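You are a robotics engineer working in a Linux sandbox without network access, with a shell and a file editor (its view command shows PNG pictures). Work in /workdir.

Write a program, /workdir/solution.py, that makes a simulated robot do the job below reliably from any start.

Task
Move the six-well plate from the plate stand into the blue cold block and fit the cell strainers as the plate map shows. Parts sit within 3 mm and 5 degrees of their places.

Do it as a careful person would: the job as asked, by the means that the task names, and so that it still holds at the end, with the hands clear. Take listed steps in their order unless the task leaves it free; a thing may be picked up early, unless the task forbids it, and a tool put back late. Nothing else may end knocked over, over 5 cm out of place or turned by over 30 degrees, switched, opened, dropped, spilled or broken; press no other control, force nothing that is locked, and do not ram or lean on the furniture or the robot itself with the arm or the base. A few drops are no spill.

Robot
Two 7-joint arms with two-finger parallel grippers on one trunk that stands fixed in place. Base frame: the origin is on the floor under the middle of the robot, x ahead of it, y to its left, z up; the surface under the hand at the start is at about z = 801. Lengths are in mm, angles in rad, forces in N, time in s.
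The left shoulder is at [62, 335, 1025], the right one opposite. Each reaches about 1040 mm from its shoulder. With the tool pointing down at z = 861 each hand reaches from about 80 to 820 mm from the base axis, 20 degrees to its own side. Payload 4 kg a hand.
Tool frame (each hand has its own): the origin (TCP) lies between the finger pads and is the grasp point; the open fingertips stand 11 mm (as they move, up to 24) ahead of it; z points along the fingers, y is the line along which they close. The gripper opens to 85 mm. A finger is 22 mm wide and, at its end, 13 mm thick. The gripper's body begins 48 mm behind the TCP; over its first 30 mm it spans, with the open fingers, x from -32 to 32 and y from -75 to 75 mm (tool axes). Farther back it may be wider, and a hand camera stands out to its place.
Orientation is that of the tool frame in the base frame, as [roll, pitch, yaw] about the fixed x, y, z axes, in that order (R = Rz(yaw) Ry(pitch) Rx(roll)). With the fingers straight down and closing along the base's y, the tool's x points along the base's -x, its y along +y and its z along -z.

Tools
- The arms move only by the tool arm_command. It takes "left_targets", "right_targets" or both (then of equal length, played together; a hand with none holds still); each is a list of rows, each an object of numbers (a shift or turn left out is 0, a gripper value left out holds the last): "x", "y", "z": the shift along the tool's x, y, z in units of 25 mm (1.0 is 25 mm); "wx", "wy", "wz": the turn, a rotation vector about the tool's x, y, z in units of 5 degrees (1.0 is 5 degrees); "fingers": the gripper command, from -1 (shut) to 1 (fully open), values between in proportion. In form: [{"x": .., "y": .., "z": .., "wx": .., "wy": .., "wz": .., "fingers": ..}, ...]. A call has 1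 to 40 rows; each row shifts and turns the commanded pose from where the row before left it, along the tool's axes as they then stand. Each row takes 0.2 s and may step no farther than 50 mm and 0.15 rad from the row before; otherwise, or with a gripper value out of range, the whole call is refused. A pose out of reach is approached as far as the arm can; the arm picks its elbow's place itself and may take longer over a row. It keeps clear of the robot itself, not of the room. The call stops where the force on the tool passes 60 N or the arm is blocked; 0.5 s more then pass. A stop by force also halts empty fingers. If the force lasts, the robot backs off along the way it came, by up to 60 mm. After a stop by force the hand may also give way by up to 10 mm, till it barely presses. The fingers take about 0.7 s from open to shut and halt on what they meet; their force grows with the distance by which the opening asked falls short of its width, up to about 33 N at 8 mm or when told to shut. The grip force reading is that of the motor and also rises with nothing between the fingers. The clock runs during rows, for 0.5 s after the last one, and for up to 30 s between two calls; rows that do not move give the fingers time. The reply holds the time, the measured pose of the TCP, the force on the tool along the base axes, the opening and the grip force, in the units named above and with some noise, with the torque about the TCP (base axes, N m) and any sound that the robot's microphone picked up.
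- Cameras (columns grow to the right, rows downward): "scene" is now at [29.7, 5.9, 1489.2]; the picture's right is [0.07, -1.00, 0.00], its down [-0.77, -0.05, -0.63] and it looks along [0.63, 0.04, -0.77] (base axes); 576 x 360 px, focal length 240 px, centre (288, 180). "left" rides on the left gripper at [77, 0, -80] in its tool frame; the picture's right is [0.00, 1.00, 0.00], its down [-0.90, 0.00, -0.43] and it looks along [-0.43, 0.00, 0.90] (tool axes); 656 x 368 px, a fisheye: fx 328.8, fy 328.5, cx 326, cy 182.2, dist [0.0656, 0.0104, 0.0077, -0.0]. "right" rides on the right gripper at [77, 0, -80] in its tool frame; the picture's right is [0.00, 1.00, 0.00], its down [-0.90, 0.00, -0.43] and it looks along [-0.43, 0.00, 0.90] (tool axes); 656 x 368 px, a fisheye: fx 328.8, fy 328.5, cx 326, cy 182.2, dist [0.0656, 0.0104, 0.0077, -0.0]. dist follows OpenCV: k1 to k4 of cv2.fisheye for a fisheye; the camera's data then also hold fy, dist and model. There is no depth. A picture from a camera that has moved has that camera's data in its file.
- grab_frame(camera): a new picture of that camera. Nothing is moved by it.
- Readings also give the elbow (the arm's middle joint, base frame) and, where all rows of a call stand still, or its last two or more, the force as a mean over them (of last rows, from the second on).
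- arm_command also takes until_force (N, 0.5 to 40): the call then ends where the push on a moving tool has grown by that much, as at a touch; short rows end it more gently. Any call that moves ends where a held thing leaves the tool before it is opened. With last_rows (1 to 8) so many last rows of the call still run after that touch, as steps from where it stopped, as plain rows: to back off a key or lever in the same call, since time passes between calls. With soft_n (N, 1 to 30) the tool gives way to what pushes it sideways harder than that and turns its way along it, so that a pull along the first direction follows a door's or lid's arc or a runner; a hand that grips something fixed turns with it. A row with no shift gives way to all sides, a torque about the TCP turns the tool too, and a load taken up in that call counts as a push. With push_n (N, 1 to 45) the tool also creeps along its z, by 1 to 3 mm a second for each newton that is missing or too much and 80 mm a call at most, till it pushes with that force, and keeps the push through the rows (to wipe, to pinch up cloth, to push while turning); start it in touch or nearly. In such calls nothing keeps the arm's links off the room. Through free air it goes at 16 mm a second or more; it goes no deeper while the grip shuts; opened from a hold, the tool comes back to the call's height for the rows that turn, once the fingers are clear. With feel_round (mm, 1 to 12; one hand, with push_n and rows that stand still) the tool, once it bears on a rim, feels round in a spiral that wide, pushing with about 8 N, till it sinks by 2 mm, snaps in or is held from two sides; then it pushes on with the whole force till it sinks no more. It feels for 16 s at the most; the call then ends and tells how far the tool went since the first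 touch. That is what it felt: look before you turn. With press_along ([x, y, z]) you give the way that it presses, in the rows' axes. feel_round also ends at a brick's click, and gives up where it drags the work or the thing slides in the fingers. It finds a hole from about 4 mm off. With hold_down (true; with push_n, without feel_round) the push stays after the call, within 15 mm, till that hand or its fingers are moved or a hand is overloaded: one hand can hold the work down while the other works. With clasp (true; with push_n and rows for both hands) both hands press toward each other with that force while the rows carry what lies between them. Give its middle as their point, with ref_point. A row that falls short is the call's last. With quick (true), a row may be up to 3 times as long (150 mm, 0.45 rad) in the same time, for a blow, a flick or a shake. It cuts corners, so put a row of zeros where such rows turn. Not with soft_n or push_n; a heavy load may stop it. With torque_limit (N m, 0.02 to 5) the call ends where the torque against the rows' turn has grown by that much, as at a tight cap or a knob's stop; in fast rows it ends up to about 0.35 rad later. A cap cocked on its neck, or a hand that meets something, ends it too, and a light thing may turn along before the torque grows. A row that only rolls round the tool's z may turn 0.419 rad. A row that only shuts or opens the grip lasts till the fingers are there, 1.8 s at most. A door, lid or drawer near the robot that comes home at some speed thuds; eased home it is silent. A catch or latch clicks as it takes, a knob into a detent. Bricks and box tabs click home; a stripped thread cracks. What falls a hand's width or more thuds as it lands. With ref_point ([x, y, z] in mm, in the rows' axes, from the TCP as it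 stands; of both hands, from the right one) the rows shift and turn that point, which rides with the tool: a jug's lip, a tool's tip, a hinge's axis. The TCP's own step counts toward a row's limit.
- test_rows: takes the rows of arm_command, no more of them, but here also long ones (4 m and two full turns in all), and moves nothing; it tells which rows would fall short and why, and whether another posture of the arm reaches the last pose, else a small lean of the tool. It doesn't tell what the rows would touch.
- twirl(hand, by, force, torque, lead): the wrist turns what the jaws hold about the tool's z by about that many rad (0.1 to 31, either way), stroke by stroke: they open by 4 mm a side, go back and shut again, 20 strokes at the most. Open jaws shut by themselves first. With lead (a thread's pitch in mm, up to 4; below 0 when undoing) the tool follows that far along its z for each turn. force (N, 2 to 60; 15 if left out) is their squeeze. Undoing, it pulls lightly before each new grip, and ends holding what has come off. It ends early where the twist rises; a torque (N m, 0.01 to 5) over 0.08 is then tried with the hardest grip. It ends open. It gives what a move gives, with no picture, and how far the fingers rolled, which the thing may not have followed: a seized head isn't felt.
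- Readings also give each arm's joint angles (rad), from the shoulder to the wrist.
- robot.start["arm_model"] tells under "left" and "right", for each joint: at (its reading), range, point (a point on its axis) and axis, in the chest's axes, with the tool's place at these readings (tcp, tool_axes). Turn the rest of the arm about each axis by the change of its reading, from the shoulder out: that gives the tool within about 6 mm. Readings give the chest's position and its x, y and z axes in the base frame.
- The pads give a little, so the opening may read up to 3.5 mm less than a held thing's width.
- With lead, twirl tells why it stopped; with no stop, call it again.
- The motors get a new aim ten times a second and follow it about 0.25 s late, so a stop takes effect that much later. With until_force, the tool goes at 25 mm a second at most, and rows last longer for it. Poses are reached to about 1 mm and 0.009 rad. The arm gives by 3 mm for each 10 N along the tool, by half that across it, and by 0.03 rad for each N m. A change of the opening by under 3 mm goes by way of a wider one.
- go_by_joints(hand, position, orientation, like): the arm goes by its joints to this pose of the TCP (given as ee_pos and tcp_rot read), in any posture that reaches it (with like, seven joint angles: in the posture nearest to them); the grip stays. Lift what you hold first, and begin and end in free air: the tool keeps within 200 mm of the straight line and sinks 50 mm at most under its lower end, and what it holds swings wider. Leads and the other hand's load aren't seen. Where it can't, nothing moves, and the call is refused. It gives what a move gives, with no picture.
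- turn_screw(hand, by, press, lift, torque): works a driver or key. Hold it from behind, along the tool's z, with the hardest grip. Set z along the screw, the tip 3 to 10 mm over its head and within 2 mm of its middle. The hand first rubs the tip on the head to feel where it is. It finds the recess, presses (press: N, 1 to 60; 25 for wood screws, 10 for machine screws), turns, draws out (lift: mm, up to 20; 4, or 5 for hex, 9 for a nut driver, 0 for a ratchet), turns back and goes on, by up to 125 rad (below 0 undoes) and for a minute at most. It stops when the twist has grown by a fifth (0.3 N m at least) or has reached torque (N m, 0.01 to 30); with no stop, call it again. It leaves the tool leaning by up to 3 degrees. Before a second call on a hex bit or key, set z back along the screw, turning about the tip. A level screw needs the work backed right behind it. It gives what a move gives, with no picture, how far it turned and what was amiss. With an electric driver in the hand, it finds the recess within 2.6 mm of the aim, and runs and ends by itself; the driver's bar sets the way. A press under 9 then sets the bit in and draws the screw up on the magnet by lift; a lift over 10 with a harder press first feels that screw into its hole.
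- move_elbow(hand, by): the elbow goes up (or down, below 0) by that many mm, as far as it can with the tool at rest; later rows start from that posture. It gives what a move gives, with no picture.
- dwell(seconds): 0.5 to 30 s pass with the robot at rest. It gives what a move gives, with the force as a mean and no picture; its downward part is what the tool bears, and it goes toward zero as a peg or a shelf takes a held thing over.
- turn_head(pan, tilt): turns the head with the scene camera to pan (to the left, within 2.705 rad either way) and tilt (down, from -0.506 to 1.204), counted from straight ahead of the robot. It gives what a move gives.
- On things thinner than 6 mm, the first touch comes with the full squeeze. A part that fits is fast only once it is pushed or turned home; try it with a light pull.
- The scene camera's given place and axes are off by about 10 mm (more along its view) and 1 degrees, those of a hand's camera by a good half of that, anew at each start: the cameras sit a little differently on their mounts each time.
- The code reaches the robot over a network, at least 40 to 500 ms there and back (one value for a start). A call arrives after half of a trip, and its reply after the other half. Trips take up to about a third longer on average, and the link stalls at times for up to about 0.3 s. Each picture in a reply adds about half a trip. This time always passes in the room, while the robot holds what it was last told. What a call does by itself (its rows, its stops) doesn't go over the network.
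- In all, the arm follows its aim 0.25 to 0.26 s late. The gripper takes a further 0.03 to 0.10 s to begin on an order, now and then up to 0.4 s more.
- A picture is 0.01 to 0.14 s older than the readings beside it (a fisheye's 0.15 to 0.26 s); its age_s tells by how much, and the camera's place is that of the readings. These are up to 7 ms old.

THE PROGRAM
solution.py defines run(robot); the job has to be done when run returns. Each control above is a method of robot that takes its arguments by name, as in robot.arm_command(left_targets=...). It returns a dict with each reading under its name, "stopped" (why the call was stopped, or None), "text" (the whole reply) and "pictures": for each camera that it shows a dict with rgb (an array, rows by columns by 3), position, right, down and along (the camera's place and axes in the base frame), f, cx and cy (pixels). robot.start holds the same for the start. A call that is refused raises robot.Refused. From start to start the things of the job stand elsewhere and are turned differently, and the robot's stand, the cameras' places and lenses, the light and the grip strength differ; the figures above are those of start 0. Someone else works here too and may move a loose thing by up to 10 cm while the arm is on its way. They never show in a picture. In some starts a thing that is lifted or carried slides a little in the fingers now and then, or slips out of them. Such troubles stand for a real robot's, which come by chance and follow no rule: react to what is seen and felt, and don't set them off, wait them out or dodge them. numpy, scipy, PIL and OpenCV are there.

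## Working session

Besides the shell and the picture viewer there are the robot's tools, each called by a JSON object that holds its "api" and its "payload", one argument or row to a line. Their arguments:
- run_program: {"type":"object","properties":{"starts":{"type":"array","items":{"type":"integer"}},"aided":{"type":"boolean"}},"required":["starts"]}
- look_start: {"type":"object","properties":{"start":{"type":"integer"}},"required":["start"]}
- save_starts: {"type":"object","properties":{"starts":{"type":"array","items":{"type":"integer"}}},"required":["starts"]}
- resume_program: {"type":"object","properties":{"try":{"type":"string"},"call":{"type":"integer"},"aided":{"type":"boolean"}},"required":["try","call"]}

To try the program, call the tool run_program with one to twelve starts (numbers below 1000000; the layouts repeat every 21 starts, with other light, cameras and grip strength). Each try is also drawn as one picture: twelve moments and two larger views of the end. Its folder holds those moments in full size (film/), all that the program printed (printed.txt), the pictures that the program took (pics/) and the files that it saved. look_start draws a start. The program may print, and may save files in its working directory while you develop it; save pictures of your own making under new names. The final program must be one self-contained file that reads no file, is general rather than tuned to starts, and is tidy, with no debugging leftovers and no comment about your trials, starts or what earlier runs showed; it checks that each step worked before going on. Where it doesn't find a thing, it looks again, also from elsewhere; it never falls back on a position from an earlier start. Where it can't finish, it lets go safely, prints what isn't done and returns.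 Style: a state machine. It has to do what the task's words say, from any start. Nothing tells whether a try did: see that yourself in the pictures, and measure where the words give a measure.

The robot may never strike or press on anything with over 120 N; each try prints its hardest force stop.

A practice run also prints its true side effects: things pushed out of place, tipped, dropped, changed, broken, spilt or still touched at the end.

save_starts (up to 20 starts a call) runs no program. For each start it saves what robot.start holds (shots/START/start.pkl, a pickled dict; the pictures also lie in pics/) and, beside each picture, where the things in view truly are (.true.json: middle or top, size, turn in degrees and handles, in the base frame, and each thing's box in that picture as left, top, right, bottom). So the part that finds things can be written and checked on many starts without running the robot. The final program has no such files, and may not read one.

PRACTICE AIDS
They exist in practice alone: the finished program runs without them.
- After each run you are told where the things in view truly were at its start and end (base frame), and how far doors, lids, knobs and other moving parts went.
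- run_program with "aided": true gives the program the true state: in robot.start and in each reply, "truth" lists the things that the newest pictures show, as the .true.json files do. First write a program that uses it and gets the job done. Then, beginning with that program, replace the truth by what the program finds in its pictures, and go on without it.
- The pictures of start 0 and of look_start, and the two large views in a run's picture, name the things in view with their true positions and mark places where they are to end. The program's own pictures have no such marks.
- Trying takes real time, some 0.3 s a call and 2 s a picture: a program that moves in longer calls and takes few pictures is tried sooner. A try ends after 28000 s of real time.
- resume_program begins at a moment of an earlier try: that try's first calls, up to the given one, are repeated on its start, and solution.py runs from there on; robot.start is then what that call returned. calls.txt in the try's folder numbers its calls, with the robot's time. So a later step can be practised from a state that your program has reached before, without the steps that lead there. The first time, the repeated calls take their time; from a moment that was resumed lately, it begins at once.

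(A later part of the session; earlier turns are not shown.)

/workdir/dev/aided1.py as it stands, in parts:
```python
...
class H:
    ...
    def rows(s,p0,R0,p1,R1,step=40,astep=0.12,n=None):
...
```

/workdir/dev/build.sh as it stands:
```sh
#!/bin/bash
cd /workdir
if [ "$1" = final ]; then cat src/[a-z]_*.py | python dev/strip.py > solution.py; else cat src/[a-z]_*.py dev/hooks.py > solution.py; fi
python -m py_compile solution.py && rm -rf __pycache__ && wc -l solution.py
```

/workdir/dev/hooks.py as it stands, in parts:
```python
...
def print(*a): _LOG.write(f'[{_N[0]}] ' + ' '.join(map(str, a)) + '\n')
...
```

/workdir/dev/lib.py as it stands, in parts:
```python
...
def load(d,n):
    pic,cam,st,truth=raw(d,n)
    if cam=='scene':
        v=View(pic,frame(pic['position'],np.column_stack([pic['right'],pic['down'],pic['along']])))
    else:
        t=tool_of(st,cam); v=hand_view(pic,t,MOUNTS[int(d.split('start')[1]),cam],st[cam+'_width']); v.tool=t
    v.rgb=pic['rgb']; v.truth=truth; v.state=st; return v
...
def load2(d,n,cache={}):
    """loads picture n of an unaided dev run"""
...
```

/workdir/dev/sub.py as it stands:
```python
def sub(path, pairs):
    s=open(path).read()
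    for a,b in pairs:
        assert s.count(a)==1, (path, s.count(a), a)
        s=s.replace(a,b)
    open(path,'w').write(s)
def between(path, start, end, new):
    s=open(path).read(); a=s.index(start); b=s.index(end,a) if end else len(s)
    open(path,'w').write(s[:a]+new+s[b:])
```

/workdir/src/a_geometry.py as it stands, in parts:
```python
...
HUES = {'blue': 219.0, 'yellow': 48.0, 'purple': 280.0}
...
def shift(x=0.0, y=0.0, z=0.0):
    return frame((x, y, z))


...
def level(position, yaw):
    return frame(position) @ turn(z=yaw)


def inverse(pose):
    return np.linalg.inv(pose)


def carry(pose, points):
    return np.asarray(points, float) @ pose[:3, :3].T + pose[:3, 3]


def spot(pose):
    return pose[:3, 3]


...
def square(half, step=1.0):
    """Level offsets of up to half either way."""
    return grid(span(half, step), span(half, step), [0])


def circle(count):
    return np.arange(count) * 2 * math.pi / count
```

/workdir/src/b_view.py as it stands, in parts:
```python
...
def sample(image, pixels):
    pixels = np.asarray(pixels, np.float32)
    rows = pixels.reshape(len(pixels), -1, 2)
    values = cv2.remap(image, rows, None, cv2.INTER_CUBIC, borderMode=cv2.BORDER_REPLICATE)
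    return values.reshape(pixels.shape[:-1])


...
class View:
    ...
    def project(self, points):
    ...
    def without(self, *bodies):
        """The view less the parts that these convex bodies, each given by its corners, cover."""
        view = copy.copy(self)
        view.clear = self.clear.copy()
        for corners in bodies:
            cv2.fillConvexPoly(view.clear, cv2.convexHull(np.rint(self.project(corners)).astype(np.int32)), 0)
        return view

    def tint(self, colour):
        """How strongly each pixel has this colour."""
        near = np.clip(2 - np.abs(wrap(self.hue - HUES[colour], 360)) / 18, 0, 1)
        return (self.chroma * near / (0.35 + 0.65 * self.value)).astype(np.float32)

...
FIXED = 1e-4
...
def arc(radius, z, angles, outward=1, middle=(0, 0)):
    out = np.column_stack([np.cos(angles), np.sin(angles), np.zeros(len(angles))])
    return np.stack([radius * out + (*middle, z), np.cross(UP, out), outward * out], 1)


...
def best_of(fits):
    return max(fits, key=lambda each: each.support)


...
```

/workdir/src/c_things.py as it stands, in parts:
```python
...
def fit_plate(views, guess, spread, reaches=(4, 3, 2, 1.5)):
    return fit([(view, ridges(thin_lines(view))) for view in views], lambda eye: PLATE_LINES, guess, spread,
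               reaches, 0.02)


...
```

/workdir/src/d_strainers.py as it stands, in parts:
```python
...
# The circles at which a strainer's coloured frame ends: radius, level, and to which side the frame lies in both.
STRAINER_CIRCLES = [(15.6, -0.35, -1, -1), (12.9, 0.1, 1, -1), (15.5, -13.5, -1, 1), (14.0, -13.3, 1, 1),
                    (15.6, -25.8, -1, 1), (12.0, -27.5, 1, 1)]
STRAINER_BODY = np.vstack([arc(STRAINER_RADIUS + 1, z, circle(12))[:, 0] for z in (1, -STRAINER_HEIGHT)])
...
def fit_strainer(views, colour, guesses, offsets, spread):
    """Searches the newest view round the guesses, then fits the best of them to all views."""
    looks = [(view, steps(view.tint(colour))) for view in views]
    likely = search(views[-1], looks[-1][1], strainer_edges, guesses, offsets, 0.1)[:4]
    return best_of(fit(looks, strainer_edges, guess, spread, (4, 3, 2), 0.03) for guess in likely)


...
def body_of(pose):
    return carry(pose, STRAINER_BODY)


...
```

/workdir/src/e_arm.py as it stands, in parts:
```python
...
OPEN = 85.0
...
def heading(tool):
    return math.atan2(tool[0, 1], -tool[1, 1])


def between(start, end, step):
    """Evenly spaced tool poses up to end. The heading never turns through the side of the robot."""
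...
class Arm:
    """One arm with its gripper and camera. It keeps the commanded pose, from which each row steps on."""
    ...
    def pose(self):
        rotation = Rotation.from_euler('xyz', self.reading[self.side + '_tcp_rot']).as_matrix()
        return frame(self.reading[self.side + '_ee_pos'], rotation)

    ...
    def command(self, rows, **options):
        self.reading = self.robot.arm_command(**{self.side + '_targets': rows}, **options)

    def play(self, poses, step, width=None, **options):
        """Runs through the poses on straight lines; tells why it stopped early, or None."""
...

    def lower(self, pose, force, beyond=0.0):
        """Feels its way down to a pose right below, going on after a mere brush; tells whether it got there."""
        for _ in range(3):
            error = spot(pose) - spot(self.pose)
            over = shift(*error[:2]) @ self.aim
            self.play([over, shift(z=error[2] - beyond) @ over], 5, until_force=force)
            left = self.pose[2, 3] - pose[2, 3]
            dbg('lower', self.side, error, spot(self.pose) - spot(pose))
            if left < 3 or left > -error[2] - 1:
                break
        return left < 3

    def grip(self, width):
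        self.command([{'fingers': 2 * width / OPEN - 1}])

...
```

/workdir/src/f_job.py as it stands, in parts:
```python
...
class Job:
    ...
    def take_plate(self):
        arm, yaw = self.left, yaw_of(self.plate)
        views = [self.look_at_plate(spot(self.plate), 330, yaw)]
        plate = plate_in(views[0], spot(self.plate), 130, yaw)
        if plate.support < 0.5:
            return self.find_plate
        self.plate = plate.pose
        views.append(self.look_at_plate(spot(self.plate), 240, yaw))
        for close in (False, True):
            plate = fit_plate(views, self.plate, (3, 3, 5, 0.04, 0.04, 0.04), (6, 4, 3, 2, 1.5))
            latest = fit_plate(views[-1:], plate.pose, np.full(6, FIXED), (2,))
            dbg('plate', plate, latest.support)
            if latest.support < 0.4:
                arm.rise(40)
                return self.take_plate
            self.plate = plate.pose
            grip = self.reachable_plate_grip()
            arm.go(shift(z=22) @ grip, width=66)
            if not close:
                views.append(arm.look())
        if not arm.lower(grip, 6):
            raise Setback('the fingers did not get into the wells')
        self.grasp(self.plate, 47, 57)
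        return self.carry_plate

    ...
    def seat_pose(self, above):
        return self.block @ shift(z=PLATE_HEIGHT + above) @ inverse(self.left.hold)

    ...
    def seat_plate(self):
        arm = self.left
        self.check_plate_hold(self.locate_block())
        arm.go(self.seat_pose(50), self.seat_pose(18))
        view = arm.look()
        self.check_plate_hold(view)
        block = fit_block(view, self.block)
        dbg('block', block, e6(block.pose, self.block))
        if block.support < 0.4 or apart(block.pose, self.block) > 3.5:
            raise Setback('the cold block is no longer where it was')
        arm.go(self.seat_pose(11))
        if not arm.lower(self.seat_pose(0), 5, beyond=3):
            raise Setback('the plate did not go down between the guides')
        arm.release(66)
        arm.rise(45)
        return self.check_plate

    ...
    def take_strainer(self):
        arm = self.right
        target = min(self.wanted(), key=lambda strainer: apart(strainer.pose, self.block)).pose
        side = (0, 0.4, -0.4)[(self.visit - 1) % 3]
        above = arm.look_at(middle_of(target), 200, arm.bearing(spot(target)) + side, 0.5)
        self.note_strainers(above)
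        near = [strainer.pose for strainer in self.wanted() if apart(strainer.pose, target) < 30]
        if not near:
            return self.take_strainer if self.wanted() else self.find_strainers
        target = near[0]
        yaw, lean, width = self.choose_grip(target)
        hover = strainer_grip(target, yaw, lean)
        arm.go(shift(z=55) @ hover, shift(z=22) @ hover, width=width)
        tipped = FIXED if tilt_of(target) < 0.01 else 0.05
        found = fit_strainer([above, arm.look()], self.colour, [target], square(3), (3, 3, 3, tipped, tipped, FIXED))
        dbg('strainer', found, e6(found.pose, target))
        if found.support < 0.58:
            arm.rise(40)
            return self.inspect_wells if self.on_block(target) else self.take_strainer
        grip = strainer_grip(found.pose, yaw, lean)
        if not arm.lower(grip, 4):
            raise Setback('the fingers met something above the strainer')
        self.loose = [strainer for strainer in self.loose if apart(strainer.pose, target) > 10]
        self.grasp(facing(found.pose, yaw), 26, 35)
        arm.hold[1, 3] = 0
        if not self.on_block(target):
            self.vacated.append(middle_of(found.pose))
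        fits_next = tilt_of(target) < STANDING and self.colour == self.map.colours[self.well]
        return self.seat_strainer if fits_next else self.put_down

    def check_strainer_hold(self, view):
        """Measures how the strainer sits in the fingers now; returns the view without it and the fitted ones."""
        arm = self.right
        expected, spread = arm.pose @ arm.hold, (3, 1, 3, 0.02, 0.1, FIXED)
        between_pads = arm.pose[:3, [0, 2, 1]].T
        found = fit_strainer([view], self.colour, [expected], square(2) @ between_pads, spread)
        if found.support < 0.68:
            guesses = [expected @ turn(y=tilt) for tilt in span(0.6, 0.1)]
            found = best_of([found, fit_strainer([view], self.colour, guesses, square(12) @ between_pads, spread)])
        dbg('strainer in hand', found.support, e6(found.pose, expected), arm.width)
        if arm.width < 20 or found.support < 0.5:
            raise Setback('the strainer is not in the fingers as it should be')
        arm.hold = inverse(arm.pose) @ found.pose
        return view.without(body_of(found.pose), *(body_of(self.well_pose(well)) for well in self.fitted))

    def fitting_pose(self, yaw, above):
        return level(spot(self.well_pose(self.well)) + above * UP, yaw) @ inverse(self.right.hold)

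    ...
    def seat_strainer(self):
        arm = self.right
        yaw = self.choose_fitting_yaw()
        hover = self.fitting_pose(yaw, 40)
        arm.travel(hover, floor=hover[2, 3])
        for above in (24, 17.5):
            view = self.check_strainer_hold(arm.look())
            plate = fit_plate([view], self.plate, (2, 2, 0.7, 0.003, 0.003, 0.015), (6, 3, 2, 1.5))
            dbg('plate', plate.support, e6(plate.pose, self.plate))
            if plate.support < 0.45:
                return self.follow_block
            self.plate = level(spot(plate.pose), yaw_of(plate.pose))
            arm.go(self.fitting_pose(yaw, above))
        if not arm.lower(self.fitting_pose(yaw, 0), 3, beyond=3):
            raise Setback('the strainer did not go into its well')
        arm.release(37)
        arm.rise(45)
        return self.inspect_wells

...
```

View /workdir/pics/z.png

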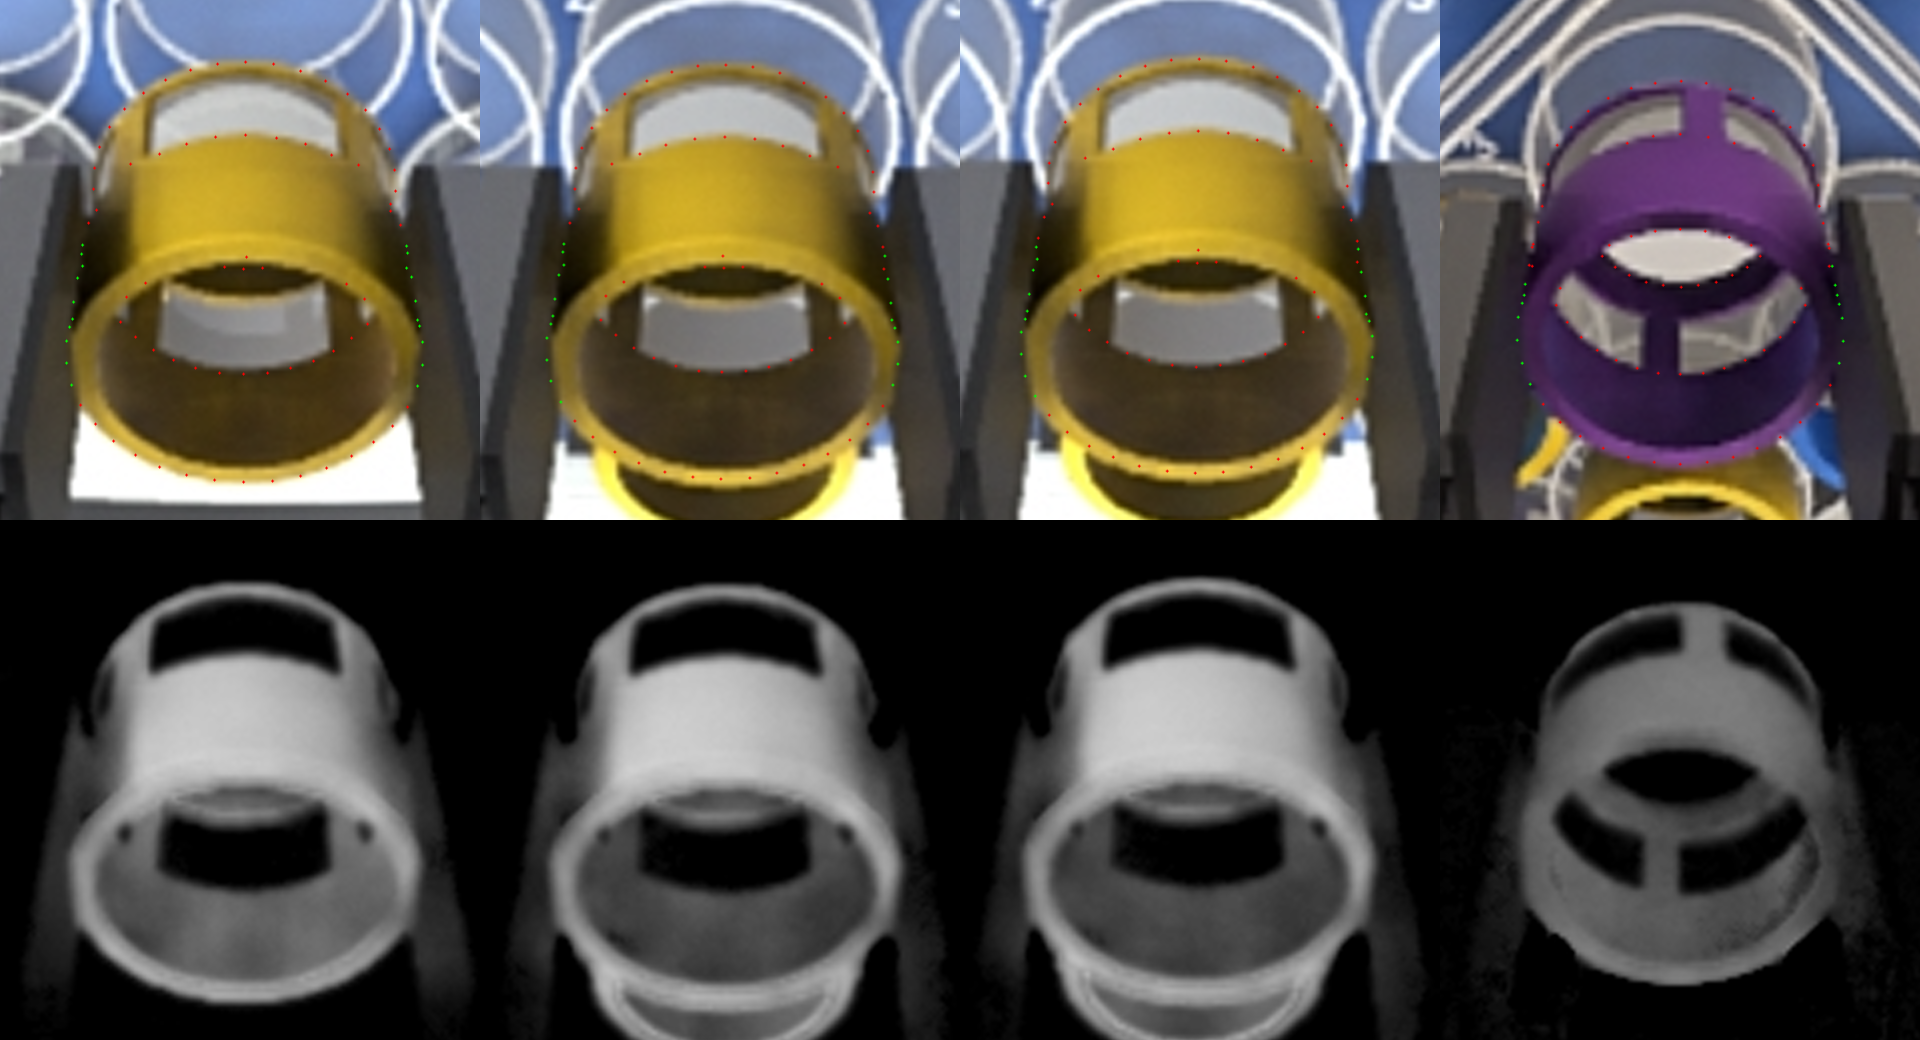

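```bash
cd /workdir && cat > dev/held_eval.py <<'E'
exec(open('/workdir/dev/lib.py').read())
import re,sys
from multiprocessing import Pool
def dbg(*a):pass
def cases(d):
    L=open(f'/workdir/runs/{d}/log.txt').read().split('\n'); out=[]
    for i,l in enumerate(L):
        if l.strip().startswith('strainer in hand') and L[i-1].strip().startswith('pic'): out.append((d,int(L[i-1].split()[1])))
    return out
def one(c):
    d,n=c; v=load2(d,n); r=pickle.load(open(f'/workdir/runs/{d}/p{n:03d}.pkl','rb'))
    T=r['truth']; T=T['things'] if isinstance(T,dict) else T
    S=[t for t in T if t['name']=='cell strainer']; s=[t for t in S if t['centre'][2]>840]; P=[t for t in T if 'therm' in t['name']]
    if not s or not P: return None
    h=heading(v.tool); g=level(np.array(s[0]['centre'])+(0,0,14.5),h)
    px=v.project(carry(g,[(15.5,0,-7)])); col=max(HUES,key=lambda c:sample(v.tint(c),px)[0])
    others=[level(np.array(t['centre'])+(0,0,14.5),0) for t in S if abs(t['centre'][2]-833)<2]
    same=[o for o in others if np.median(sample(v.tint(col),v.project(carry(o,arc(14.2,0,circle(24))[:,0]))))>.3]
    res=[]
    for vv in (v,v.without(*map(body_of,same))):
        f=fit_strainer([vv],col,[g],square(2)@v.tool[:3,[0,2,1]].T,(3,1,3,.02,.1,FIXED))
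        res.append(np.r_[spot(inverse(g)@f.pose@shift(z=-14.5))+(0,0,14.5),spot(inverse(g)@f.pose@shift(z=-25.5))[0],f.support])
    p0=level(np.array(P[0]['centre'])+(0,0,10.3),math.radians(P[0]['yaw']+90))
    p=fit_plate([v.without(body_of(g),*map(body_of,others))],p0,(2,2,.7,.003,.003,.015),(6,3,2,1.5))
    return d,n,col,len(same),res[0],res[1],(spot(p.pose)-spot(p0))@g[:3,:3]
if __name__=='__main__':
    C=sum((cases(d.split('/')[-1]) for a in sys.argv[1:] for d in sorted(glob.glob('/workdir/runs/'+a))),[])
    R=[r for r in Pool(os.cpu_count()).map(one,C) if r]
    pickle.dump(R,open('/workdir/dev/held.pkl','wb'))
    for col in HUES:
        for ns in (0,1):
            X=[r for r in R if r[2]==col and (r[3]>0)==ns]
            if X: print(col,ns,len(X),*['%s±%s'%(np.mean([r[k] for r in X],0).round(2),np.std([r[k] for r in X],0).round(2)) for k in (4,5,6)],sep='\n    ')
    for d in sorted({r[0] for r in R}):
        X=[r for r in R if r[0]==d]; print(d,len(X),np.mean([r[5] for r in X],0),np.mean([r[6] for r in X],0))
E
nproc; python dev/held_eval.py '014_*' '015_*' | tr -s ' '
```

```text
2
blue
 0
 19
 [-0.31 0.1 -0.28 -0.4 0.74]±[0.62 0.34 0.94 0.61 0.05]
 [-0.31 0.1 -0.28 -0.4 0.74]±[0.62 0.34 0.94 0.61 0.05]
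 [-0.06 0.13 -0.16]±[0.5 0.34 0.17]
blue
 1
 9
 [-0.32 0.24 -0.16 -0.33 0.78]±[0.35 0.21 0.24 0.34 0.04]
 [-0.35 0.25 -0.18 -0.39 0.78]±[0.37 0.2 0.28 0.42 0.04]
 [ 0.08 0.03 -0.02]±[0.17 0.26 0.1 ]
yellow
 0
 13
 [-0.9 0.07 -0.84 -0.98 0.87]±[0.36 0.42 0.43 0.39 0.04]
 [-0.9 0.07 -0.84 -0.98 0.87]±[0.36 0.42 0.43 0.39 0.04]
 [-0.26 -0.09 -0.22]±[0.44 0.3 0.17]
yellow
 1
 23
 [-0.9 0.03 -1.16 -0.96 0.76]±[0.38 0.39 0.51 0.39 0.09]
 [-0.88 0.03 -1.07 -1.06 0.84]±[0.27 0.4 0.42 0.32 0.05]
 [-0.08 -0.08 -0.15]±[0.34 0.27 0.19]
purple
 0
 26
 [-0.52 0.1 -0.63 -0.61 0.8 ]±[0.38 0.34 0.59 0.31 0.05]
 [-0.52 0.1 -0.63 -0.61 0.8 ]±[0.38 0.34 0.59 0.31 0.05]
 [-0.12 0.04 -0.04]±[0.33 0.32 0.16]
purple
 1
 8
 [-0.6 0.02 -0.34 -0.57 0.94]±[0.33 0.25 0.38 0.4 0.02]
 [-0.61 0.02 -0.35 -0.57 0.94]±[0.3 0.25 0.38 0.37 0.02]
 [-0.34 -0.03 -0.08]±[0.26 0.33 0.12]
014_start28 12 [-0.65 0.27 -0.51 -0.73 0.82] [-0.22 0.27 -0.14]
014_start32 10 [-0.6 0.05 -1. -0.71 0.78] [-0.01 -0.12 -0.23]
014_start49 12 [-0.53 0.09 -0.76 -0.64 0.78] [ 0.24 0.16 -0.13]
015_start32 14 [-0.55 0.14 -0.91 -0.68 0.8 ] [ 0.05 -0.12 -0.22]
015_start33 20 [-0.74 -0.11 -0.45 -0.87 0.83] [-0.41 -0.03 0. ]
015_start34 18 [-0.67 0.08 -0.49 -0.7 0.89] [-0.36 0.05 -0.08]
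015_start49 12 [-0.39 0.22 -0.48 -0.48 0.77] [ 0.2 -0.17 -0.11]
```

```bash
cd /workdir && python - <<'E'
import sys; sys.path.insert(0,'dev')
from sub import *
sub('src/d_strainers.py',[("""[(15.6, -0.35, -1, -1), (12.9, 0.1, 1, -1), (15.5, -13.5, -1, 1), (14.0, -13.3, 1, 1),
                    (15.6, -25.8, -1, 1), (12.0, -27.5, 1, 1)]""","""[(15.5, -0.4, -1, -1), (12.9, 0.0, 1, -1), (15.4, -13.5, -1, 1), (14.0, -13.3, 1, 1),
                    (15.45, -25.7, -1, 1), (12.0, -27.4, 1, 1)]""")])
E
python dev/held_eval.py '014_*' '015_*' | tr -s ' ' | head -30
```

```text
blue
 0
 19
 [0.26 0.09 0.48 0.22 0.74]±[0.61 0.36 0.82 0.61 0.05]
 [0.26 0.09 0.48 0.22 0.74]±[0.61 0.36 0.82 0.61 0.05]
 [-0.06 0.13 -0.16]±[0.5 0.34 0.17]
blue
 1
 9
 [0.21 0.24 0.48 0.26 0.76]±[0.3 0.22 0.24 0.28 0.04]
 [0.19 0.25 0.47 0.21 0.77]±[0.34 0.2 0.27 0.37 0.03]
 [ 0.08 0.03 -0.02]±[0.17 0.26 0.1 ]
yellow
 0
 13
 [-0.38 0.07 -0.17 -0.38 0.86]±[0.38 0.41 0.42 0.42 0.03]
 [-0.38 0.07 -0.17 -0.38 0.86]±[0.38 0.41 0.42 0.42 0.03]
 [-0.26 -0.09 -0.22]±[0.44 0.3 0.17]
yellow
 1
 23
 [-0.32 0.02 -0.46 -0.31 0.76]±[0.33 0.39 0.45 0.35 0.09]
 [-0.28 0.02 -0.35 -0.4 0.83]±[0.25 0.39 0.38 0.31 0.05]
 [-0.08 -0.08 -0.15]±[0.34 0.27 0.19]
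purple
 0
 26
 [ 0.01 0.1 0.05 -0.02 0.8 ]±[0.37 0.34 0.55 0.3 0.04]
 [ 0.01 0.1 0.05 -0.02 0.8 ]±[0.37 0.34 0.55 0.3 0.04]
 [-0.12 0.04 -0.04]±[0.33 0.32 0.16]
```

```bash
cd /workdir && python - <<'E'
import pickle,numpy as np
np.set_printoptions(suppress=True,precision=2)
for r in pickle.load(open('dev/held.pkl','rb')):
    if np.abs(r[5][:4]).max()>1.1 or r[5][4]<.68: print(*r)
E
```

```text
014_start28 101 blue 0 [ 0.44 -0.06  1.71  0.28  0.75] [ 0.44 -0.06  1.71  0.28  0.75] [-0.56  0.67  0.01]
014_start32 104 blue 0 [ 1.16 -0.17  1.21  1.26  0.64] [ 1.16 -0.17  1.21  1.26  0.64] [-0.29  0.35 -0.43]
014_start32 177 blue 0 [-0.37 -0.07 -1.17 -0.53  0.78] [-0.37 -0.07 -1.17 -0.53  0.78] [ 0.96 -0.34 -0.1 ]
014_start49 91 blue 0 [0.75 0.54 1.22 0.6  0.67] [0.75 0.54 1.22 0.6  0.67] [ 0.39  0.07 -0.06]
015_start32 82 purple 0 [-0.45  0.25 -1.3  -0.33  0.77] [-0.45  0.25 -1.3  -0.33  0.77] [ 0.17 -0.45 -0.14]
015_start32 100 blue 0 [ 1.19 -0.08  1.92  1.16  0.71] [ 1.19 -0.08  1.92  1.16  0.71] [ 0.29 -0.01  0.22]
015_start32 158 yellow 1 [-0.22  0.38 -0.71 -0.14  0.74] [-0.43  0.4  -1.12 -0.34  0.8 ] [-0.   -0.37 -0.36]
015_start34 207 purple 1 [ 0.27 -0.32  1.11  0.57  0.92] [ 0.35 -0.29  1.24  0.64  0.91] [-0.59  0.1  -0.24]
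```

```bash
cd /workdir && python - <<'E'
import sys; sys.path.insert(0,'dev')
from sub import *
F='src/f_job.py'; A='src/e_arm.py'
between(A,'    def lower','    def grip','''    def over(self, pose):
        return self.pose[2, 3] - pose[2, 3]

    def lower(self, pose, force, beyond=0.0):
        """Feels its way down to a pose right below, going on after a mere brush; tells how high it stays over it."""
        for _ in range(3):
            error = spot(pose) - spot(self.pose)
            above = shift(*error[:2]) @ self.aim
            self.play([above, shift(z=error[2] - beyond) @ above], 5, until_force=force)
            dbg('lower', self.side, error, spot(self.pose) - spot(pose))
            if not 3 < self.over(pose) < -error[2] - 1:
                break
        return self.over(pose)

    def feel_round(self):
        """Lets what it holds slide off the rim on which it bears, and down into the hole."""
        self.command([{'z': 0.0}], push_n=4, feel_round=3, press_along=(-self.aim[2, :3]).tolist())
        self.aim = self.pose

''')
sub(F,[("        if not arm.lower(grip, 6):","        if arm.lower(grip, 6) > 3:"),
("        if not arm.lower(self.seat_pose(0), 5, beyond=3):","        if arm.lower(self.seat_pose(0), 5, beyond=3) > 3:"),
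("        if not arm.lower(grip, 4):","        if arm.lower(grip, 4) > 3:"),
("""        if not arm.lower(self.fitting_pose(yaw, 0), 3, beyond=3):
""","""        seat = self.fitting_pose(yaw, 0)
        if arm.lower(seat, 3, beyond=3) > 7:
            arm.feel_round()
            dbg('felt', spot(arm.pose) - spot(seat), arm.reading['stopped'])
        if arm.over(seat) > 7:
"""),
("""        between_pads = arm.pose[:3, [0, 2, 1]].T
        found = fit_strainer([view], self.colour, [expected], square(2) @ between_pads, spread)
""","""        between_pads = arm.pose[:3, [0, 2, 1]].T
        views = [view.without(*(body_of(pose) for colour, pose in self.fitted.values() if colour == self.colour))]
        found = fit_strainer(views, self.colour, [expected], square(2) @ between_pads, spread)
"""),
("found = best_of([found, fit_strainer([view], self.colour, guesses,","found = best_of([found, fit_strainer(views, self.colour, guesses,"),
])
E
dev/build.sh
```

```text
1322 solution.py
```

```bash
cd /workdir && cat > dev/exp_drop.py <<'E'

# injected drops: (side, index of the moving call while holding, fraction of its rows)
_cmd = Arm.command
_state = {'n': {'left': 0, 'right': 0}, 'plan': None}
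def _command(self, rows, **options):
    if _state['plan'] is None:
        _state['plan'] = list(PLANS[round(self.robot.start['left_ee_pos'][0] * 10 + self.robot.start['right_width'] * 10) % len(PLANS)] if isinstance(PLANS, list) else PLANS[KEY(self.robot.start)])
        dbg('!! PLAN', _state['plan'])
    if self.hold is not None and 'x' in rows[0] and not options:
        _state['n'][self.side] += 1
        for p in _state['plan']:
            if p[0] == self.side and p[1] == _state['n'][self.side]:
                k = max(1, round(len(rows) * p[2]))
                w = 2 * (self.width + (16 if self.side == 'left' else 20)) / OPEN - 1
                part = [dict(r) for r in rows[:k]]
                if len(p) > 3: part.append(p[3])
                part[-1]['fingers'] = w
                _cmd(self, part + [{'z': -0.4}, {'z': -0.4}, {'z': 0}])
                _cmd(self, [{'fingers': -1}])
                dbg('!! DROPPED at', self.pose, self.width)
                self.reading = dict(self.reading, stopped='injected')
                return
    _cmd(self, rows, **options)
Arm.command = _command
E
python - <<'E'
import pickle
for s in range(21):
    st=pickle.load(open(f'/workdir/shots/{s}/start.pkl','rb')); print(s,st['left_ee_pos'],st['right_ee_pos'],end=' | ')
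E
```

```text
0 [364.9, 92.0, 1224.1] [318.2, -200.4, 1247.7] | 1 [360.3, 108.9, 1224.2] [312.7, -209.7, 1252.5] | 2 [359.0, 111.6, 1249.3] [343.0, -154.8, 1224.2] | 3 [362.2, 101.2, 1224.2] [325.2, -189.2, 1224.2] | 4 [366.1, 86.1, 1224.1] [270.6, -609.9, 1224.2] | 5 [364.2, 94.2, 1224.3] [321.1, -195.6, 1224.3] | 6 [325.2, 189.4, 1224.2] [354.7, -124.9, 1224.1] | 7 [357.4, 117.5, 1224.3] [345.9, -148.2, 1224.2] | 8 [374.8, 32.3, 1224.2] [311.8, -211.1, 1223.7] | 9 [369.8, 68.4, 1224.2] [267.1, -612.3, 1224.2] | 10 [361.1, 105.2, 1224.1] [284.7, -598.6, 1224.2] | 11 [323.4, 192.0, 1224.3] [368.1, -77.5, 1224.3] | 12 [359.5, 111.1, 1224.4] [324.5, -190.4, 1224.0] | 13 [346.2, 147.1, 1224.1] [354.7, -125.4, 1224.2] | 14 [368.3, 76.1, 1223.9] [301.7, -225.1, 1224.3] | 15 [370.1, 68.5, 1224.2] [328.9, -182.5, 1224.3] | 16 [371.5, 58.4, 1224.1] [312.1, -209.7, 1224.4] | 17 [320.0, 198.0, 1224.3] [363.2, -98.0, 1224.3] | 18 [351.0, 135.0, 1224.0] [320.4, -197.1, 1224.2] | 19 [355.9, 121.8, 1224.0] [312.8, -209.4, 1224.4] | 20 [349.7, 138.1, 1224.4] [364.4, -93.5, 1224.4] | 
```

```bash
cd /workdir && python - <<'E'
import pickle
P={s:[*map(float,st['left_ee_pos'][:2]),*map(float,st['right_ee_pos'][:2])] for s in range(21) for st in [pickle.load(open(f'/workdir/shots/{s}/start.pkl','rb'))]}
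open('dev/exp_drop.py','a').write(f"_P={P}\ndef KEY(st): return min(_P,key=lambda s: math.dist(_P[s],[*st['left_ee_pos'][:2],*st['right_ee_pos'][:2]]))\n")
E
dev/build.sh && cat dev/exp_drop.py >> solution.py && cat >> solution.py <<'E'
PLANS={0:[('left',1,1.0),('right',1,0.5)],6:[('left',2,0.3),('right',4,1.0)],14:[('left',2,0.6),('right',10,0.85)],9:[('left',2,0.9),('right',7,0.75)]}
E
```

```text
1322 solution.py
```

{"api": "run_program", "payload": {
  "starts": [0,6,14,9],
  "aided": true
}}

```text
start 0: the program ran to its end; ended at 482 s after 293 calls; force stops 0; side effects: none; picture: runs/018_start0/film.png
truly, at the start (base frame, mm): six-well plate with thermometer strip middle [793.0, 260.0, 1059.0], turned -90.0 degrees; cell strainer middle [448.0, -32.0, 814.0], turned -32.0 degrees; cell strainer middle [303.0, -223.0, 814.0], turned 50.0 degrees; cell strainer middle [411.0, 165.0, 814.0], turned 117.0 degrees; cell strainer middle [447.0, -120.0, 814.0], turned 11.0 degrees; cell strainer middle [216.0, 35.0, 814.0], turned 87.0 degrees; cell strainer middle [401.0, -275.0, 814.0], turned -39.0 degrees; cold block middle [310.0, 60.0, 811.0], turned -90.0 degrees; plate map middle [280.0, 246.0, 816.0], turned -81.0 degrees
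truly, at the end (base frame, mm): six-well plate with thermometer strip middle [310.0, 59.0, 825.0], turned -90.0 degrees; cell strainer middle [290.0, 20.0, 833.0], turned -71.0 degrees; cell strainer middle [329.0, 98.0, 833.0], turned 70.0 degrees; cell strainer middle [290.0, 59.0, 833.0], turned -5.0 degrees; cell strainer middle [329.0, 59.0, 833.0], turned -18.0 degrees; cell strainer middle [290.0, 98.0, 833.0], turned 49.0 degrees; cell strainer middle [401.0, -276.0, 814.0], turned 8.0 degrees; apply button middle [528.0, -339.0, 834.0], slid to -0.0 (shut 0.0, open 4.0); feed button middle [528.0, -376.0, 834.0], slid to -0.0 (shut 0.0, open 4.0); reset button middle [528.0, -414.0, 834.0], slid to -0.0 (shut 0.0, open 4.0); strainer tray middle [329.0, -110.0, 804.0], turned -90.0 degrees; labeller power switch middle [528.0, -451.0, 839.0], turned to 60.0 degrees (shut 0.0, open 60.0); well plate lid middle [520.0, -562.0, 817.0], turned -93.0 degrees; six-well plate middle [520.0, -562.0, 810.0], turned -93.0 degrees; printer cover middle [723.0, -287.0, 1012.0], turned to -0.0 degrees (shut 0.0, open 165.0); emergency stop button middle [525.0, 481.0, 897.0], slid to 0.0 (shut 0.0, open 6.0)
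truly, parts that move: labeller power switch turns from 0 (shut) to 60 (open) degrees: 60 at the start, 60 to 60 on the way, 60 at the end; reset button slides from 0 (shut) to 4 (open) mm: -0 at the start, -0 to -0 on the way, -0 at the end; feed button slides from 0 (shut) to 4 (open) mm: -0 at the start, -0 to -0 on the way, -0 at the end; apply button slides from 0 (shut) to 4 (open) mm: -0 at the start, -0 to -0 on the way, -0 at the end; printer cover turns from 0 (shut) to 165 (open) degrees: -0 at the start, -0 to -0 on the way, -0 at the end; ribbon supply knob turns from 0 (shut) to 360 (open) degrees: 0 at the start, 0 to 0 on the way, 0 at the end; emergency stop button slides from 0 (shut) to 6 (open) mm: 0 at the start, 0 to 0 on the way, 0 at the end; plate stand nest slides from 0 (shut) to 25 (open) mm: -0 at the start, -0 to -0 on the way, -0 at the end

start 6: the program ran to its end; ended at 537 s after 162 calls; force stops 0; side effects: none; picture: runs/018_start6/film.png
truly, at the start (base frame, mm): six-well plate with thermometer strip middle [695.0, 427.0, 1059.0], turned -45.0 degrees; cell strainer middle [744.0, -287.0, 814.0], turned -58.0 degrees; cell strainer middle [562.0, 67.0, 814.0], turned 70.0 degrees; cell strainer middle [792.0, -165.0, 814.0], turned -133.0 degrees; cell strainer middle [631.0, -122.0, 818.0], turned 84.0 degrees; cell strainer middle [687.0, -89.0, 818.0], turned -25.0 degrees; cell strainer middle [628.0, -223.0, 818.0], turned 93.0 degrees; emergency stop button middle [349.0, 393.0, 897.0], slid to 0.0 (shut 0.0, open 6.0); plate map middle [353.0, 40.0, 816.0], turned -34.0 degrees; cold block middle [495.0, -56.0, 811.0], turned -45.0 degrees
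truly, at the end (base frame, mm): six-well plate with thermometer strip middle [496.0, 226.0, 810.0], turned -44.0 degrees; cell strainer middle [744.0, -287.0, 814.0], turned -58.0 degrees; cell strainer middle [562.0, 67.0, 814.0], turned 70.0 degrees; cell strainer middle [792.0, -165.0, 814.0], turned -133.0 degrees; cell strainer middle [631.0, -122.0, 818.0], turned 84.0 degrees; cell strainer middle [687.0, -89.0, 818.0], turned -25.0 degrees; cell strainer middle [628.0, -223.0, 818.0], turned 93.0 degrees; print head lever middle [889.0, 101.0, 994.0], turned to -0.0 degrees (shut 0.0, open 85.0); applicator swing arm middle [908.0, 261.0, 1045.0], turned to -0.0 degrees (shut 0.0, open 104.0); ribbon take-up knob middle [962.0, 131.0, 1053.0], turned to 0.0 degrees (shut 0.0, open 360.0); plate stand nest middle [694.0, 426.0, 1018.0], slid to -0.0 (shut 0.0, open 25.0); applicator pad middle [922.0, 229.0, 964.0], slid to 0.0 (shut 0.0, open 90.0); print head middle [950.0, 148.0, 961.0], slid to -0.0 (shut 0.0, open 10.0); ribbon supply knob middle [1029.0, 67.0, 1054.0], turned to 0.0 degrees (shut 0.0, open 360.0); pinch roller lever middle [915.0, 200.0, 886.0], turned to 0.0 degrees (shut 0.0, open 50.0); height clamp lever middle [662.0, 471.0, 978.0], turned to 0.0 degrees (shut 0.0, open 80.0)
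truly, parts that move: emergency stop button slides from 0 (shut) to 6 (open) mm: 0 at the start, 0 to 0 on the way, 0 at the end; plate stand nest slides from 0 (shut) to 25 (open) mm: -0 at the start, -0 to -0 on the way, -0 at the end; plate stand column slides from 0 (shut) to 10 (open) mm: 0 at the start, 0 to 0 on the way, -0 at the end; front foot clamp lever turns from 0 (shut) to 80 (open) degrees: 0 at the start, 0 to 0 on the way, 0 at the end; height clamp lever turns from 0 (shut) to 80 (open) degrees: 0 at the start, 0 to 0 on the way, 0 at the end; applicator swing arm turns from 0 (shut) to 104 (open) degrees: -0 at the start, -0 to -0 on the way, -0 at the end; print head lever turns from 0 (shut) to 85 (open) degrees: -0 at the start, -0 to -0 on the way, -0 at the end; applicator pad slides from 0 (shut) to 90 (open) mm: 0 at the start, 0 to 0 on the way, 0 at the end

start 14: the program ran to its end; ended at 682 s after 426 calls; force stops 0; side effects: none; picture: runs/018_start14/film.png
truly, at the start (base frame, mm): six-well plate with thermometer strip middle [843.0, 210.0, 1059.0], turned -90.0 degrees; cell strainer middle [497.0, -273.0, 814.0], turned 112.0 degrees; cell strainer middle [386.0, -273.0, 814.0], turned -128.0 degrees; cell strainer middle [467.0, -7.0, 814.0], turned 60.0 degrees; cell strainer middle [380.0, -135.0, 818.0], turned 135.0 degrees; cell strainer middle [497.0, -72.0, 814.0], turned 120.0 degrees; cell strainer middle [356.0, -195.0, 818.0], turned -176.0 degrees; cold block middle [360.0, 10.0, 811.0], turned -90.0 degrees; strainer tray middle [379.0, -160.0, 804.0], turned -90.0 degrees; plate map middle [457.0, 202.0, 816.0], turned -88.0 degrees
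truly, at the end (base frame, mm): six-well plate with thermometer strip middle [361.0, 10.0, 825.0], turned -90.0 degrees; cell strainer middle [497.0, -273.0, 814.0], turned 112.0 degrees; cell strainer middle [342.0, -30.0, 833.0], turned -139.0 degrees; cell strainer middle [341.0, 10.0, 833.0], turned -47.0 degrees; cell strainer middle [380.0, -32.0, 842.0], turned 123.0 degrees; cell strainer middle [537.0, -114.0, 814.0], turned 119.0 degrees; cell strainer middle [341.0, 49.0, 833.0], turned 158.0 degrees; apply button middle [578.0, -389.0, 834.0], slid to -0.0 (shut 0.0, open 4.0); feed button middle [578.0, -426.0, 834.0], slid to -0.0 (shut 0.0, open 4.0); reset button middle [578.0, -464.0, 834.0], slid to -0.0 (shut 0.0, open 4.0); labeller power switch middle [578.0, -501.0, 839.0], turned to 60.0 degrees (shut 0.0, open 60.0); printer cover middle [773.0, -337.0, 1012.0], turned to -0.0 degrees (shut 0.0, open 165.0); strainer tray middle [379.0, -160.0, 804.0], turned -90.0 degrees; well plate lid middle [570.0, -612.0, 817.0], turned -93.0 degrees; six-well plate middle [570.0, -612.0, 810.0], turned -93.0 degrees; print head lever middle [750.0, -158.0, 994.0], turned to -0.0 degrees (shut 0.0, open 85.0)
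truly, parts that move: labeller power switch turns from 0 (shut) to 60 (open) degrees: 60 at the start, 60 to 60 on the way, 60 at the end; reset button slides from 0 (shut) to 4 (open) mm: -0 at the start, -0 to -0 on the way, -0 at the end; feed button slides from 0 (shut) to 4 (open) mm: -0 at the start, -0 to -0 on the way, -0 at the end; apply button slides from 0 (shut) to 4 (open) mm: -0 at the start, -0 to -0 on the way, -0 at the end; printer cover turns from 0 (shut) to 165 (open) degrees: -0 at the start, -0 to -0 on the way, -0 at the end; emergency stop button slides from 0 (shut) to 6 (open) mm: 0 at the start, 0 to 0 on the way, 0 at the end; plate stand nest slides from 0 (shut) to 25 (open) mm: -0 at the start, -0 to -0 on the way, -0 at the end; height clamp lever turns from 0 (shut) to 80 (open) degrees: 0 at the start, 0 to 0 on the way, 0 at the end

start 9: the program ran to its end; ended at 679 s after 268 calls; force stops 0; side effects: none; picture: runs/018_start9/film.png
truly, at the start (base frame, mm): six-well plate with thermometer strip middle [730.0, 391.0, 1059.0], turned -45.0 degrees; cell strainer middle [605.0, -224.0, 818.0], turned -6.0 degrees; cell strainer middle [751.0, -299.0, 814.0], turned 124.0 degrees; cell strainer middle [635.0, -20.0, 814.0], turned 26.0 degrees; cell strainer middle [681.0, -352.0, 814.0], turned 136.0 degrees; cell strainer middle [682.0, -205.0, 818.0], turned -65.0 degrees; cell strainer middle [689.0, -284.0, 814.0], turned 67.0 degrees; plate map middle [404.0, 69.0, 816.0], turned -30.0 degrees; emergency stop button middle [385.0, 358.0, 897.0], slid to 0.0 (shut 0.0, open 6.0)
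truly, at the end (base frame, mm): six-well plate with thermometer strip middle [531.0, -92.0, 825.0], turned -45.0 degrees; cell strainer middle [546.0, -133.0, 833.0], turned 28.0 degrees; cell strainer middle [751.0, -299.0, 814.0], turned 124.0 degrees; cell strainer middle [633.0, -2.0, 816.0], turned -47.0 degrees; cell strainer middle [517.0, -104.0, 833.0], turned 115.0 degrees; cell strainer middle [490.0, -77.0, 833.0], turned -32.0 degrees; cell strainer middle [689.0, -284.0, 814.0], turned 67.0 degrees; cold block middle [530.0, -92.0, 811.0], turned -45.0 degrees; strainer tray middle [664.0, -199.0, 804.0], turned -45.0 degrees; plate map middle [404.0, 69.0, 816.0], turned -30.0 degrees; emergency stop button middle [385.0, 358.0, 897.0], slid to 0.0 (shut 0.0, open 6.0); height clamp lever middle [698.0, 436.0, 978.0], turned to 0.0 degrees (shut 0.0, open 80.0)
truly, parts that move: emergency stop button slides from 0 (shut) to 6 (open) mm: 0 at the start, 0 to 0 on the way, 0 at the end; plate stand nest slides from 0 (shut) to 25 (open) mm: -0 at the start, -0 to -0 on the way, -0 at the end; height clamp lever turns from 0 (shut) to 80 (open) degrees: 0 at the start, 0 to 0 on the way, 0 at the end; plate stand column slides from 0 (shut) to 10 (open) mm: 0 at the start, 0 to 0 on the way, 0 at the end; front foot clamp lever turns from 0 (shut) to 80 (open) degrees: 0 at the start, 0 to 0 on the way, 0 at the end; applicator swing arm turns from 0 (shut) to 104 (open) degrees: -0 at the start, -0 to -0 on the way, -0 at the end; print head lever turns from 0 (shut) to 85 (open) degrees: -0 at the start, -0 to -0 on the way, -0 at the end; applicator pad slides from 0 (shut) to 90 (open) mm: 0 at the start, 0 to 0 on the way, 0 at the end
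```

```bash
cd /workdir && python dev/dig.py '018_*' | cut -c1-900
```

```text
018_start0  B M Fp Tp Cp <35:the left arm was stopped: injected> <35:recover> Fp Tp Cp Sp Kp I F T S <89:the right arm was stopped: injected> <89:recover> I F T S * * * * I T F T T T F T S <241:the strainer is not in the fingers as it should be> <241:recover> S <246:the strainer is not in the fingers as it should be> <246:recover> S <251:the strainer is not in the fingers as it should be> <251:recover> S <256:the strainer is not in the fingers as it should be> <256:recover> <258:put down> I T T T T <293:give up> <293:Not done: well A3 lacks its strainer.> | mount=0.96 pinhand=0.72 seatedp=0.78 s=0.36 sinhand=0.33 p=0.79 well=0.7 rim=0.46 | wells 5 0.8 0.7
      !! PLAN ((left, 1, 1.00), (right, 1, 0.50))
      !! DROPPED at [ 762.8 260.2 1116.1] yaw 0.2 tilt 161.7 0.10
      63 lower left [ 0.52 -0.57 -10.5 ] [1.18 0.47 6.3 ]
      !! DROPPED at [ 366.2 -141.2 923.6] yaw 6.6 tilt 179.7 0.00
      241 strainer in hand 0.41 [-10. -0.1 -0.3 -0.2 -23. -0. ] 31.10
      246 strainer in hand 0.36 [-11.6 0.5 -6.3 -1.9 -26.9 -0.5] 31.10
      251 strainer in hand 0.36 [ -9.9 -0. -0.3 -0.5 -22.3 -0.1] 31.10
      256 strainer in hand 0.33 [-11.9 0.2 -6.9 -1.2 -26.9 -0.3] 31.10
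018_start14  B M Fp Tp Cp <38:the left arm was stopped: injected> <38:recover> Fp Tp Cp Sp Kp I F T T T S * * * <163:the right arm was stopped: injected> <163:recover> I F <192:no loose yellow strainer is to be seen> <192:recover> I F <221:no loose yellow strainer is to be seen> <221:recover> I F <251:no loose yellow strainer is to be seen> <251:recover> I F <280:no loose yellow strainer is to be seen> <280:recover> I F <309:no loose yellow strainer is to be seen> <309:recover> I F <339:no loose yellow strainer is to be seen> <339:recover> I F <368:no loose yellow strainer is to be seen> <368:recover> I F <397:no loose yellow strainer is to be seen> <397:recover> I F <426:no loose yellow strainer is to be seen> <426:give up> <426:Not done: well A1 lacks its strainer; well A2 lacks its strainer; well A3 lacks its strainer.> | mount=0.96 pinhand=0.81 seatedp=0.76 s=0.42 sinhand=0.77 p=0.81
      !! PLAN ((left, 2, 0.60), (right, 10, 0.85))
      !! 37 arm_command None ((heard, thud))
      !! DROPPED at [ 503.1 108.8 1023.4] yaw 0.6 tilt 152.9 0.00
      !! DROPPED at [383.4 -14.2 921.5] yaw 5.6 tilt 179.5 0.00
018_start6  B M Fp Tp Cp <38:the left arm was stopped: injected> <38:recover> Fp Tp Fp Tp Fp Tp Fp Tp Fp Tp Fp Tp Fp Tp Fp Tp <162:give up> <162:Not done: the plate is not known to sit in the cold block; well A1 lacks its strainer; well A2 lacks its strai> | mount=0.86 pinhand=0.74 | wells 0 0.0 0.0
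      !! PLAN ((left, 2, 0.30), (right, 4, 1.00))
      !! 37 arm_command None ((heard, thud))
      !! DROPPED at [ 581.2 293. 1104.3] yaw 45.3 tilt 174.2 0.30
018_start9  B M Fp Tp Cp <38:the left arm was stopped: injected> <38:recover> Fp Tp Fp Tp Cp Sp Kp I F T S * * <168:the right arm was stopped: injected> <168:recover> * I F T T <207:there is no room to take the strainer> <207:recover> I T <215:there is no room to take the strainer> <215:recover> I T <223:there is no room to take the strainer> <223:recover> I T <231:there is no room to take the strainer> <231:recover> I T <239:there is no room to take the strainer> <239:recover> I T <247:there is no room to take the strainer> <247:recover> I T <255:there is no room to take the strainer> <255:recover> I T <263:there is no room to take the strainer> <263:recover> I <268:give up> <268:Not done: well A1 lacks its strainer; well A2 lacks its strainer; well A3 lacks its strainer.> | mount=0.9 pinhand=0.74 seatedp=0.82 s=0.1 sinhand=0.8 p=0.79 well=0.72 rim=0.45 | wells 3 1.4 0.6
      !! PLAN ((left, 2, 0.90), (right, 7, 0.75))
      !! 37 arm_command None ((heard, thud))
      !! DROPPED at [526.2 -62.2 956.5] yaw 45.5 tilt 168.3 0.10
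      !! DROPPED at [564.8 -74.5 923.4] yaw -7.8 tilt 179.7 0.00
```

```bash
cd /workdir && sed -n '/^\[19[0-9]\] insp/,/^\[246/p' runs/018_start0/log.txt | grep -v 'well \|block\|seated' | cut -c1-170 | tr -s ' ' | head -70; echo; sed -n '/^\[38\] rec/,$p' runs/018_start6/log.txt | cut -c1-190 | tr -s ' '| head -32
```

```text
[38] recover
[40] find plate
 pic 43 left t 68.30
 sight plate [529.4 297.5 820.3] yaw 45.1 tilt 0.0 Fit([534. 303.7 809.5] yaw 43.0 tilt 13.2 s=0.40)
 sight plate [538.1 310. 840.3] yaw 45.1 tilt 0.0 Fit([541. 312.6 843.5] yaw 46.7 tilt 7.5 s=0.38)
 sight plate [501.9 262.5 860.3] yaw 45.1 tilt 0.0 Fit([506.6 267. 850.6] yaw 49.9 tilt 7.1 s=0.32)
 pic 46 left t 84.40
 sight plate [537.4 300.1 820.3] yaw 45.1 tilt 0.0 Fit([536.7 297.5 824.8] yaw 44.6 tilt 8.8 s=0.42)
 sight plate [524.9 285.1 840.3] yaw 45.1 tilt 0.0 Fit([525.3 285.9 839.4] yaw 45.5 tilt 1.9 s=0.35)
 sight plate [544.9 298.8 860.3] yaw 45.1 tilt 0.0 Fit([549.3 308.6 850.4] yaw 48.0 tilt 8.1 s=0.37)
 pic 50 left t 102.20
 sight plate [377.5 109.9 820.3] yaw 70.9 tilt 0.0 Fit([377.4 113.2 816.7] yaw 70.4 tilt 6.3 s=0.30)
 sight plate [328.8 108.7 840.3] yaw -45.1 tilt 0.0 Fit([332.4 108.3 849.6] yaw -48.4 tilt 14.9 s=0.35)
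 sight plate [358.8 82.4 860.3] yaw 45.1 tilt 0.0 Fit([357.1 84.7 858. ] yaw 45.1 tilt 5.5 s=0.30)
 pic 54 left t 116.80
 sight plate [533.1 316.3 820.3] yaw 45.1 tilt 0.0 Fit([535. 312.2 819.5] yaw 46.4 tilt 12.9 s=0.36)
 sight plate [826.9 456.3 840.3] yaw 45.1 tilt 0.0 Fit([833.4 447.9 850.3] yaw 37.6 tilt 14.0 s=0.25)
 sight plate [515.6 265. 860.3] yaw 45.1 tilt 0.0 Fit([513.1 269.2 846.5] yaw 50.9 tilt 12.9 s=0.32)
 pic 57 left t 132.10
 sight plate [370.8 150.6 820.3] yaw 45.1 tilt 0.0 Fit([371.5 150.4 820.4] yaw 46.3 tilt 7.2 s=0.39)
 sight plate [365.8 149.3 840.3] yaw 45.1 tilt 0.0 Fit([365.4 146. 854.2] yaw 44.5 tilt 13.2 s=0.35)
 sight plate [369.5 148.1 860.3] yaw 45.1 tilt 0.0 Fit([369.1 148.6 859.2] yaw 45.0 tilt 0.1 s=0.34)
 pic 60 left t 148.60
 sight plate [ 754.7 -203.5 820.3] yaw 45.1 tilt 0.0 Fit([ 756.2 -207.3 830.7] yaw 48.2 tilt 11.3 s=0.25)
 sight plate [ 799.7 -197.2 840.3] yaw 45.1 tilt 0.0 Fit([ 798.8 -198.8 831.4] yaw 43.1 tilt 16.5 s=0.25)
 sight plate [ 742.2 -192.2 860.3] yaw 45.1 tilt 0.0 Fit([ 739.3 -190.4 873.9] yaw 47.1 tilt 9.9 s=0.31)
 pic 65 left t 166.70
 sight plate [ 966.9 153.1 1068.3] yaw -36.5 tilt 0.0 Fit([ 962.4 145.8 1081.2] yaw -37.8 tilt 17.1 s=0.28)
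 sight plate [ 969.4 131.9 1053.3] yaw 62.3 tilt 0.0 Fit([ 974.4 129.8 1062.3] yaw 62.3 tilt 19.0 s=0.28)
 sight plate [ 998.2 95.6 1083.3] yaw 53.7 tilt 0.0 Fit([ 995.8 90.7 1085.9] yaw 52.3 tilt 5.3 s=0.27)
 pic 68 left t 183.60
 sight plate [ 607.5 13.5 1068.3] yaw 135.4 tilt 0.0 Fit([ 609.4 10.8 1066.2] yaw 134.4 tilt 2.1 s=0.23)
```

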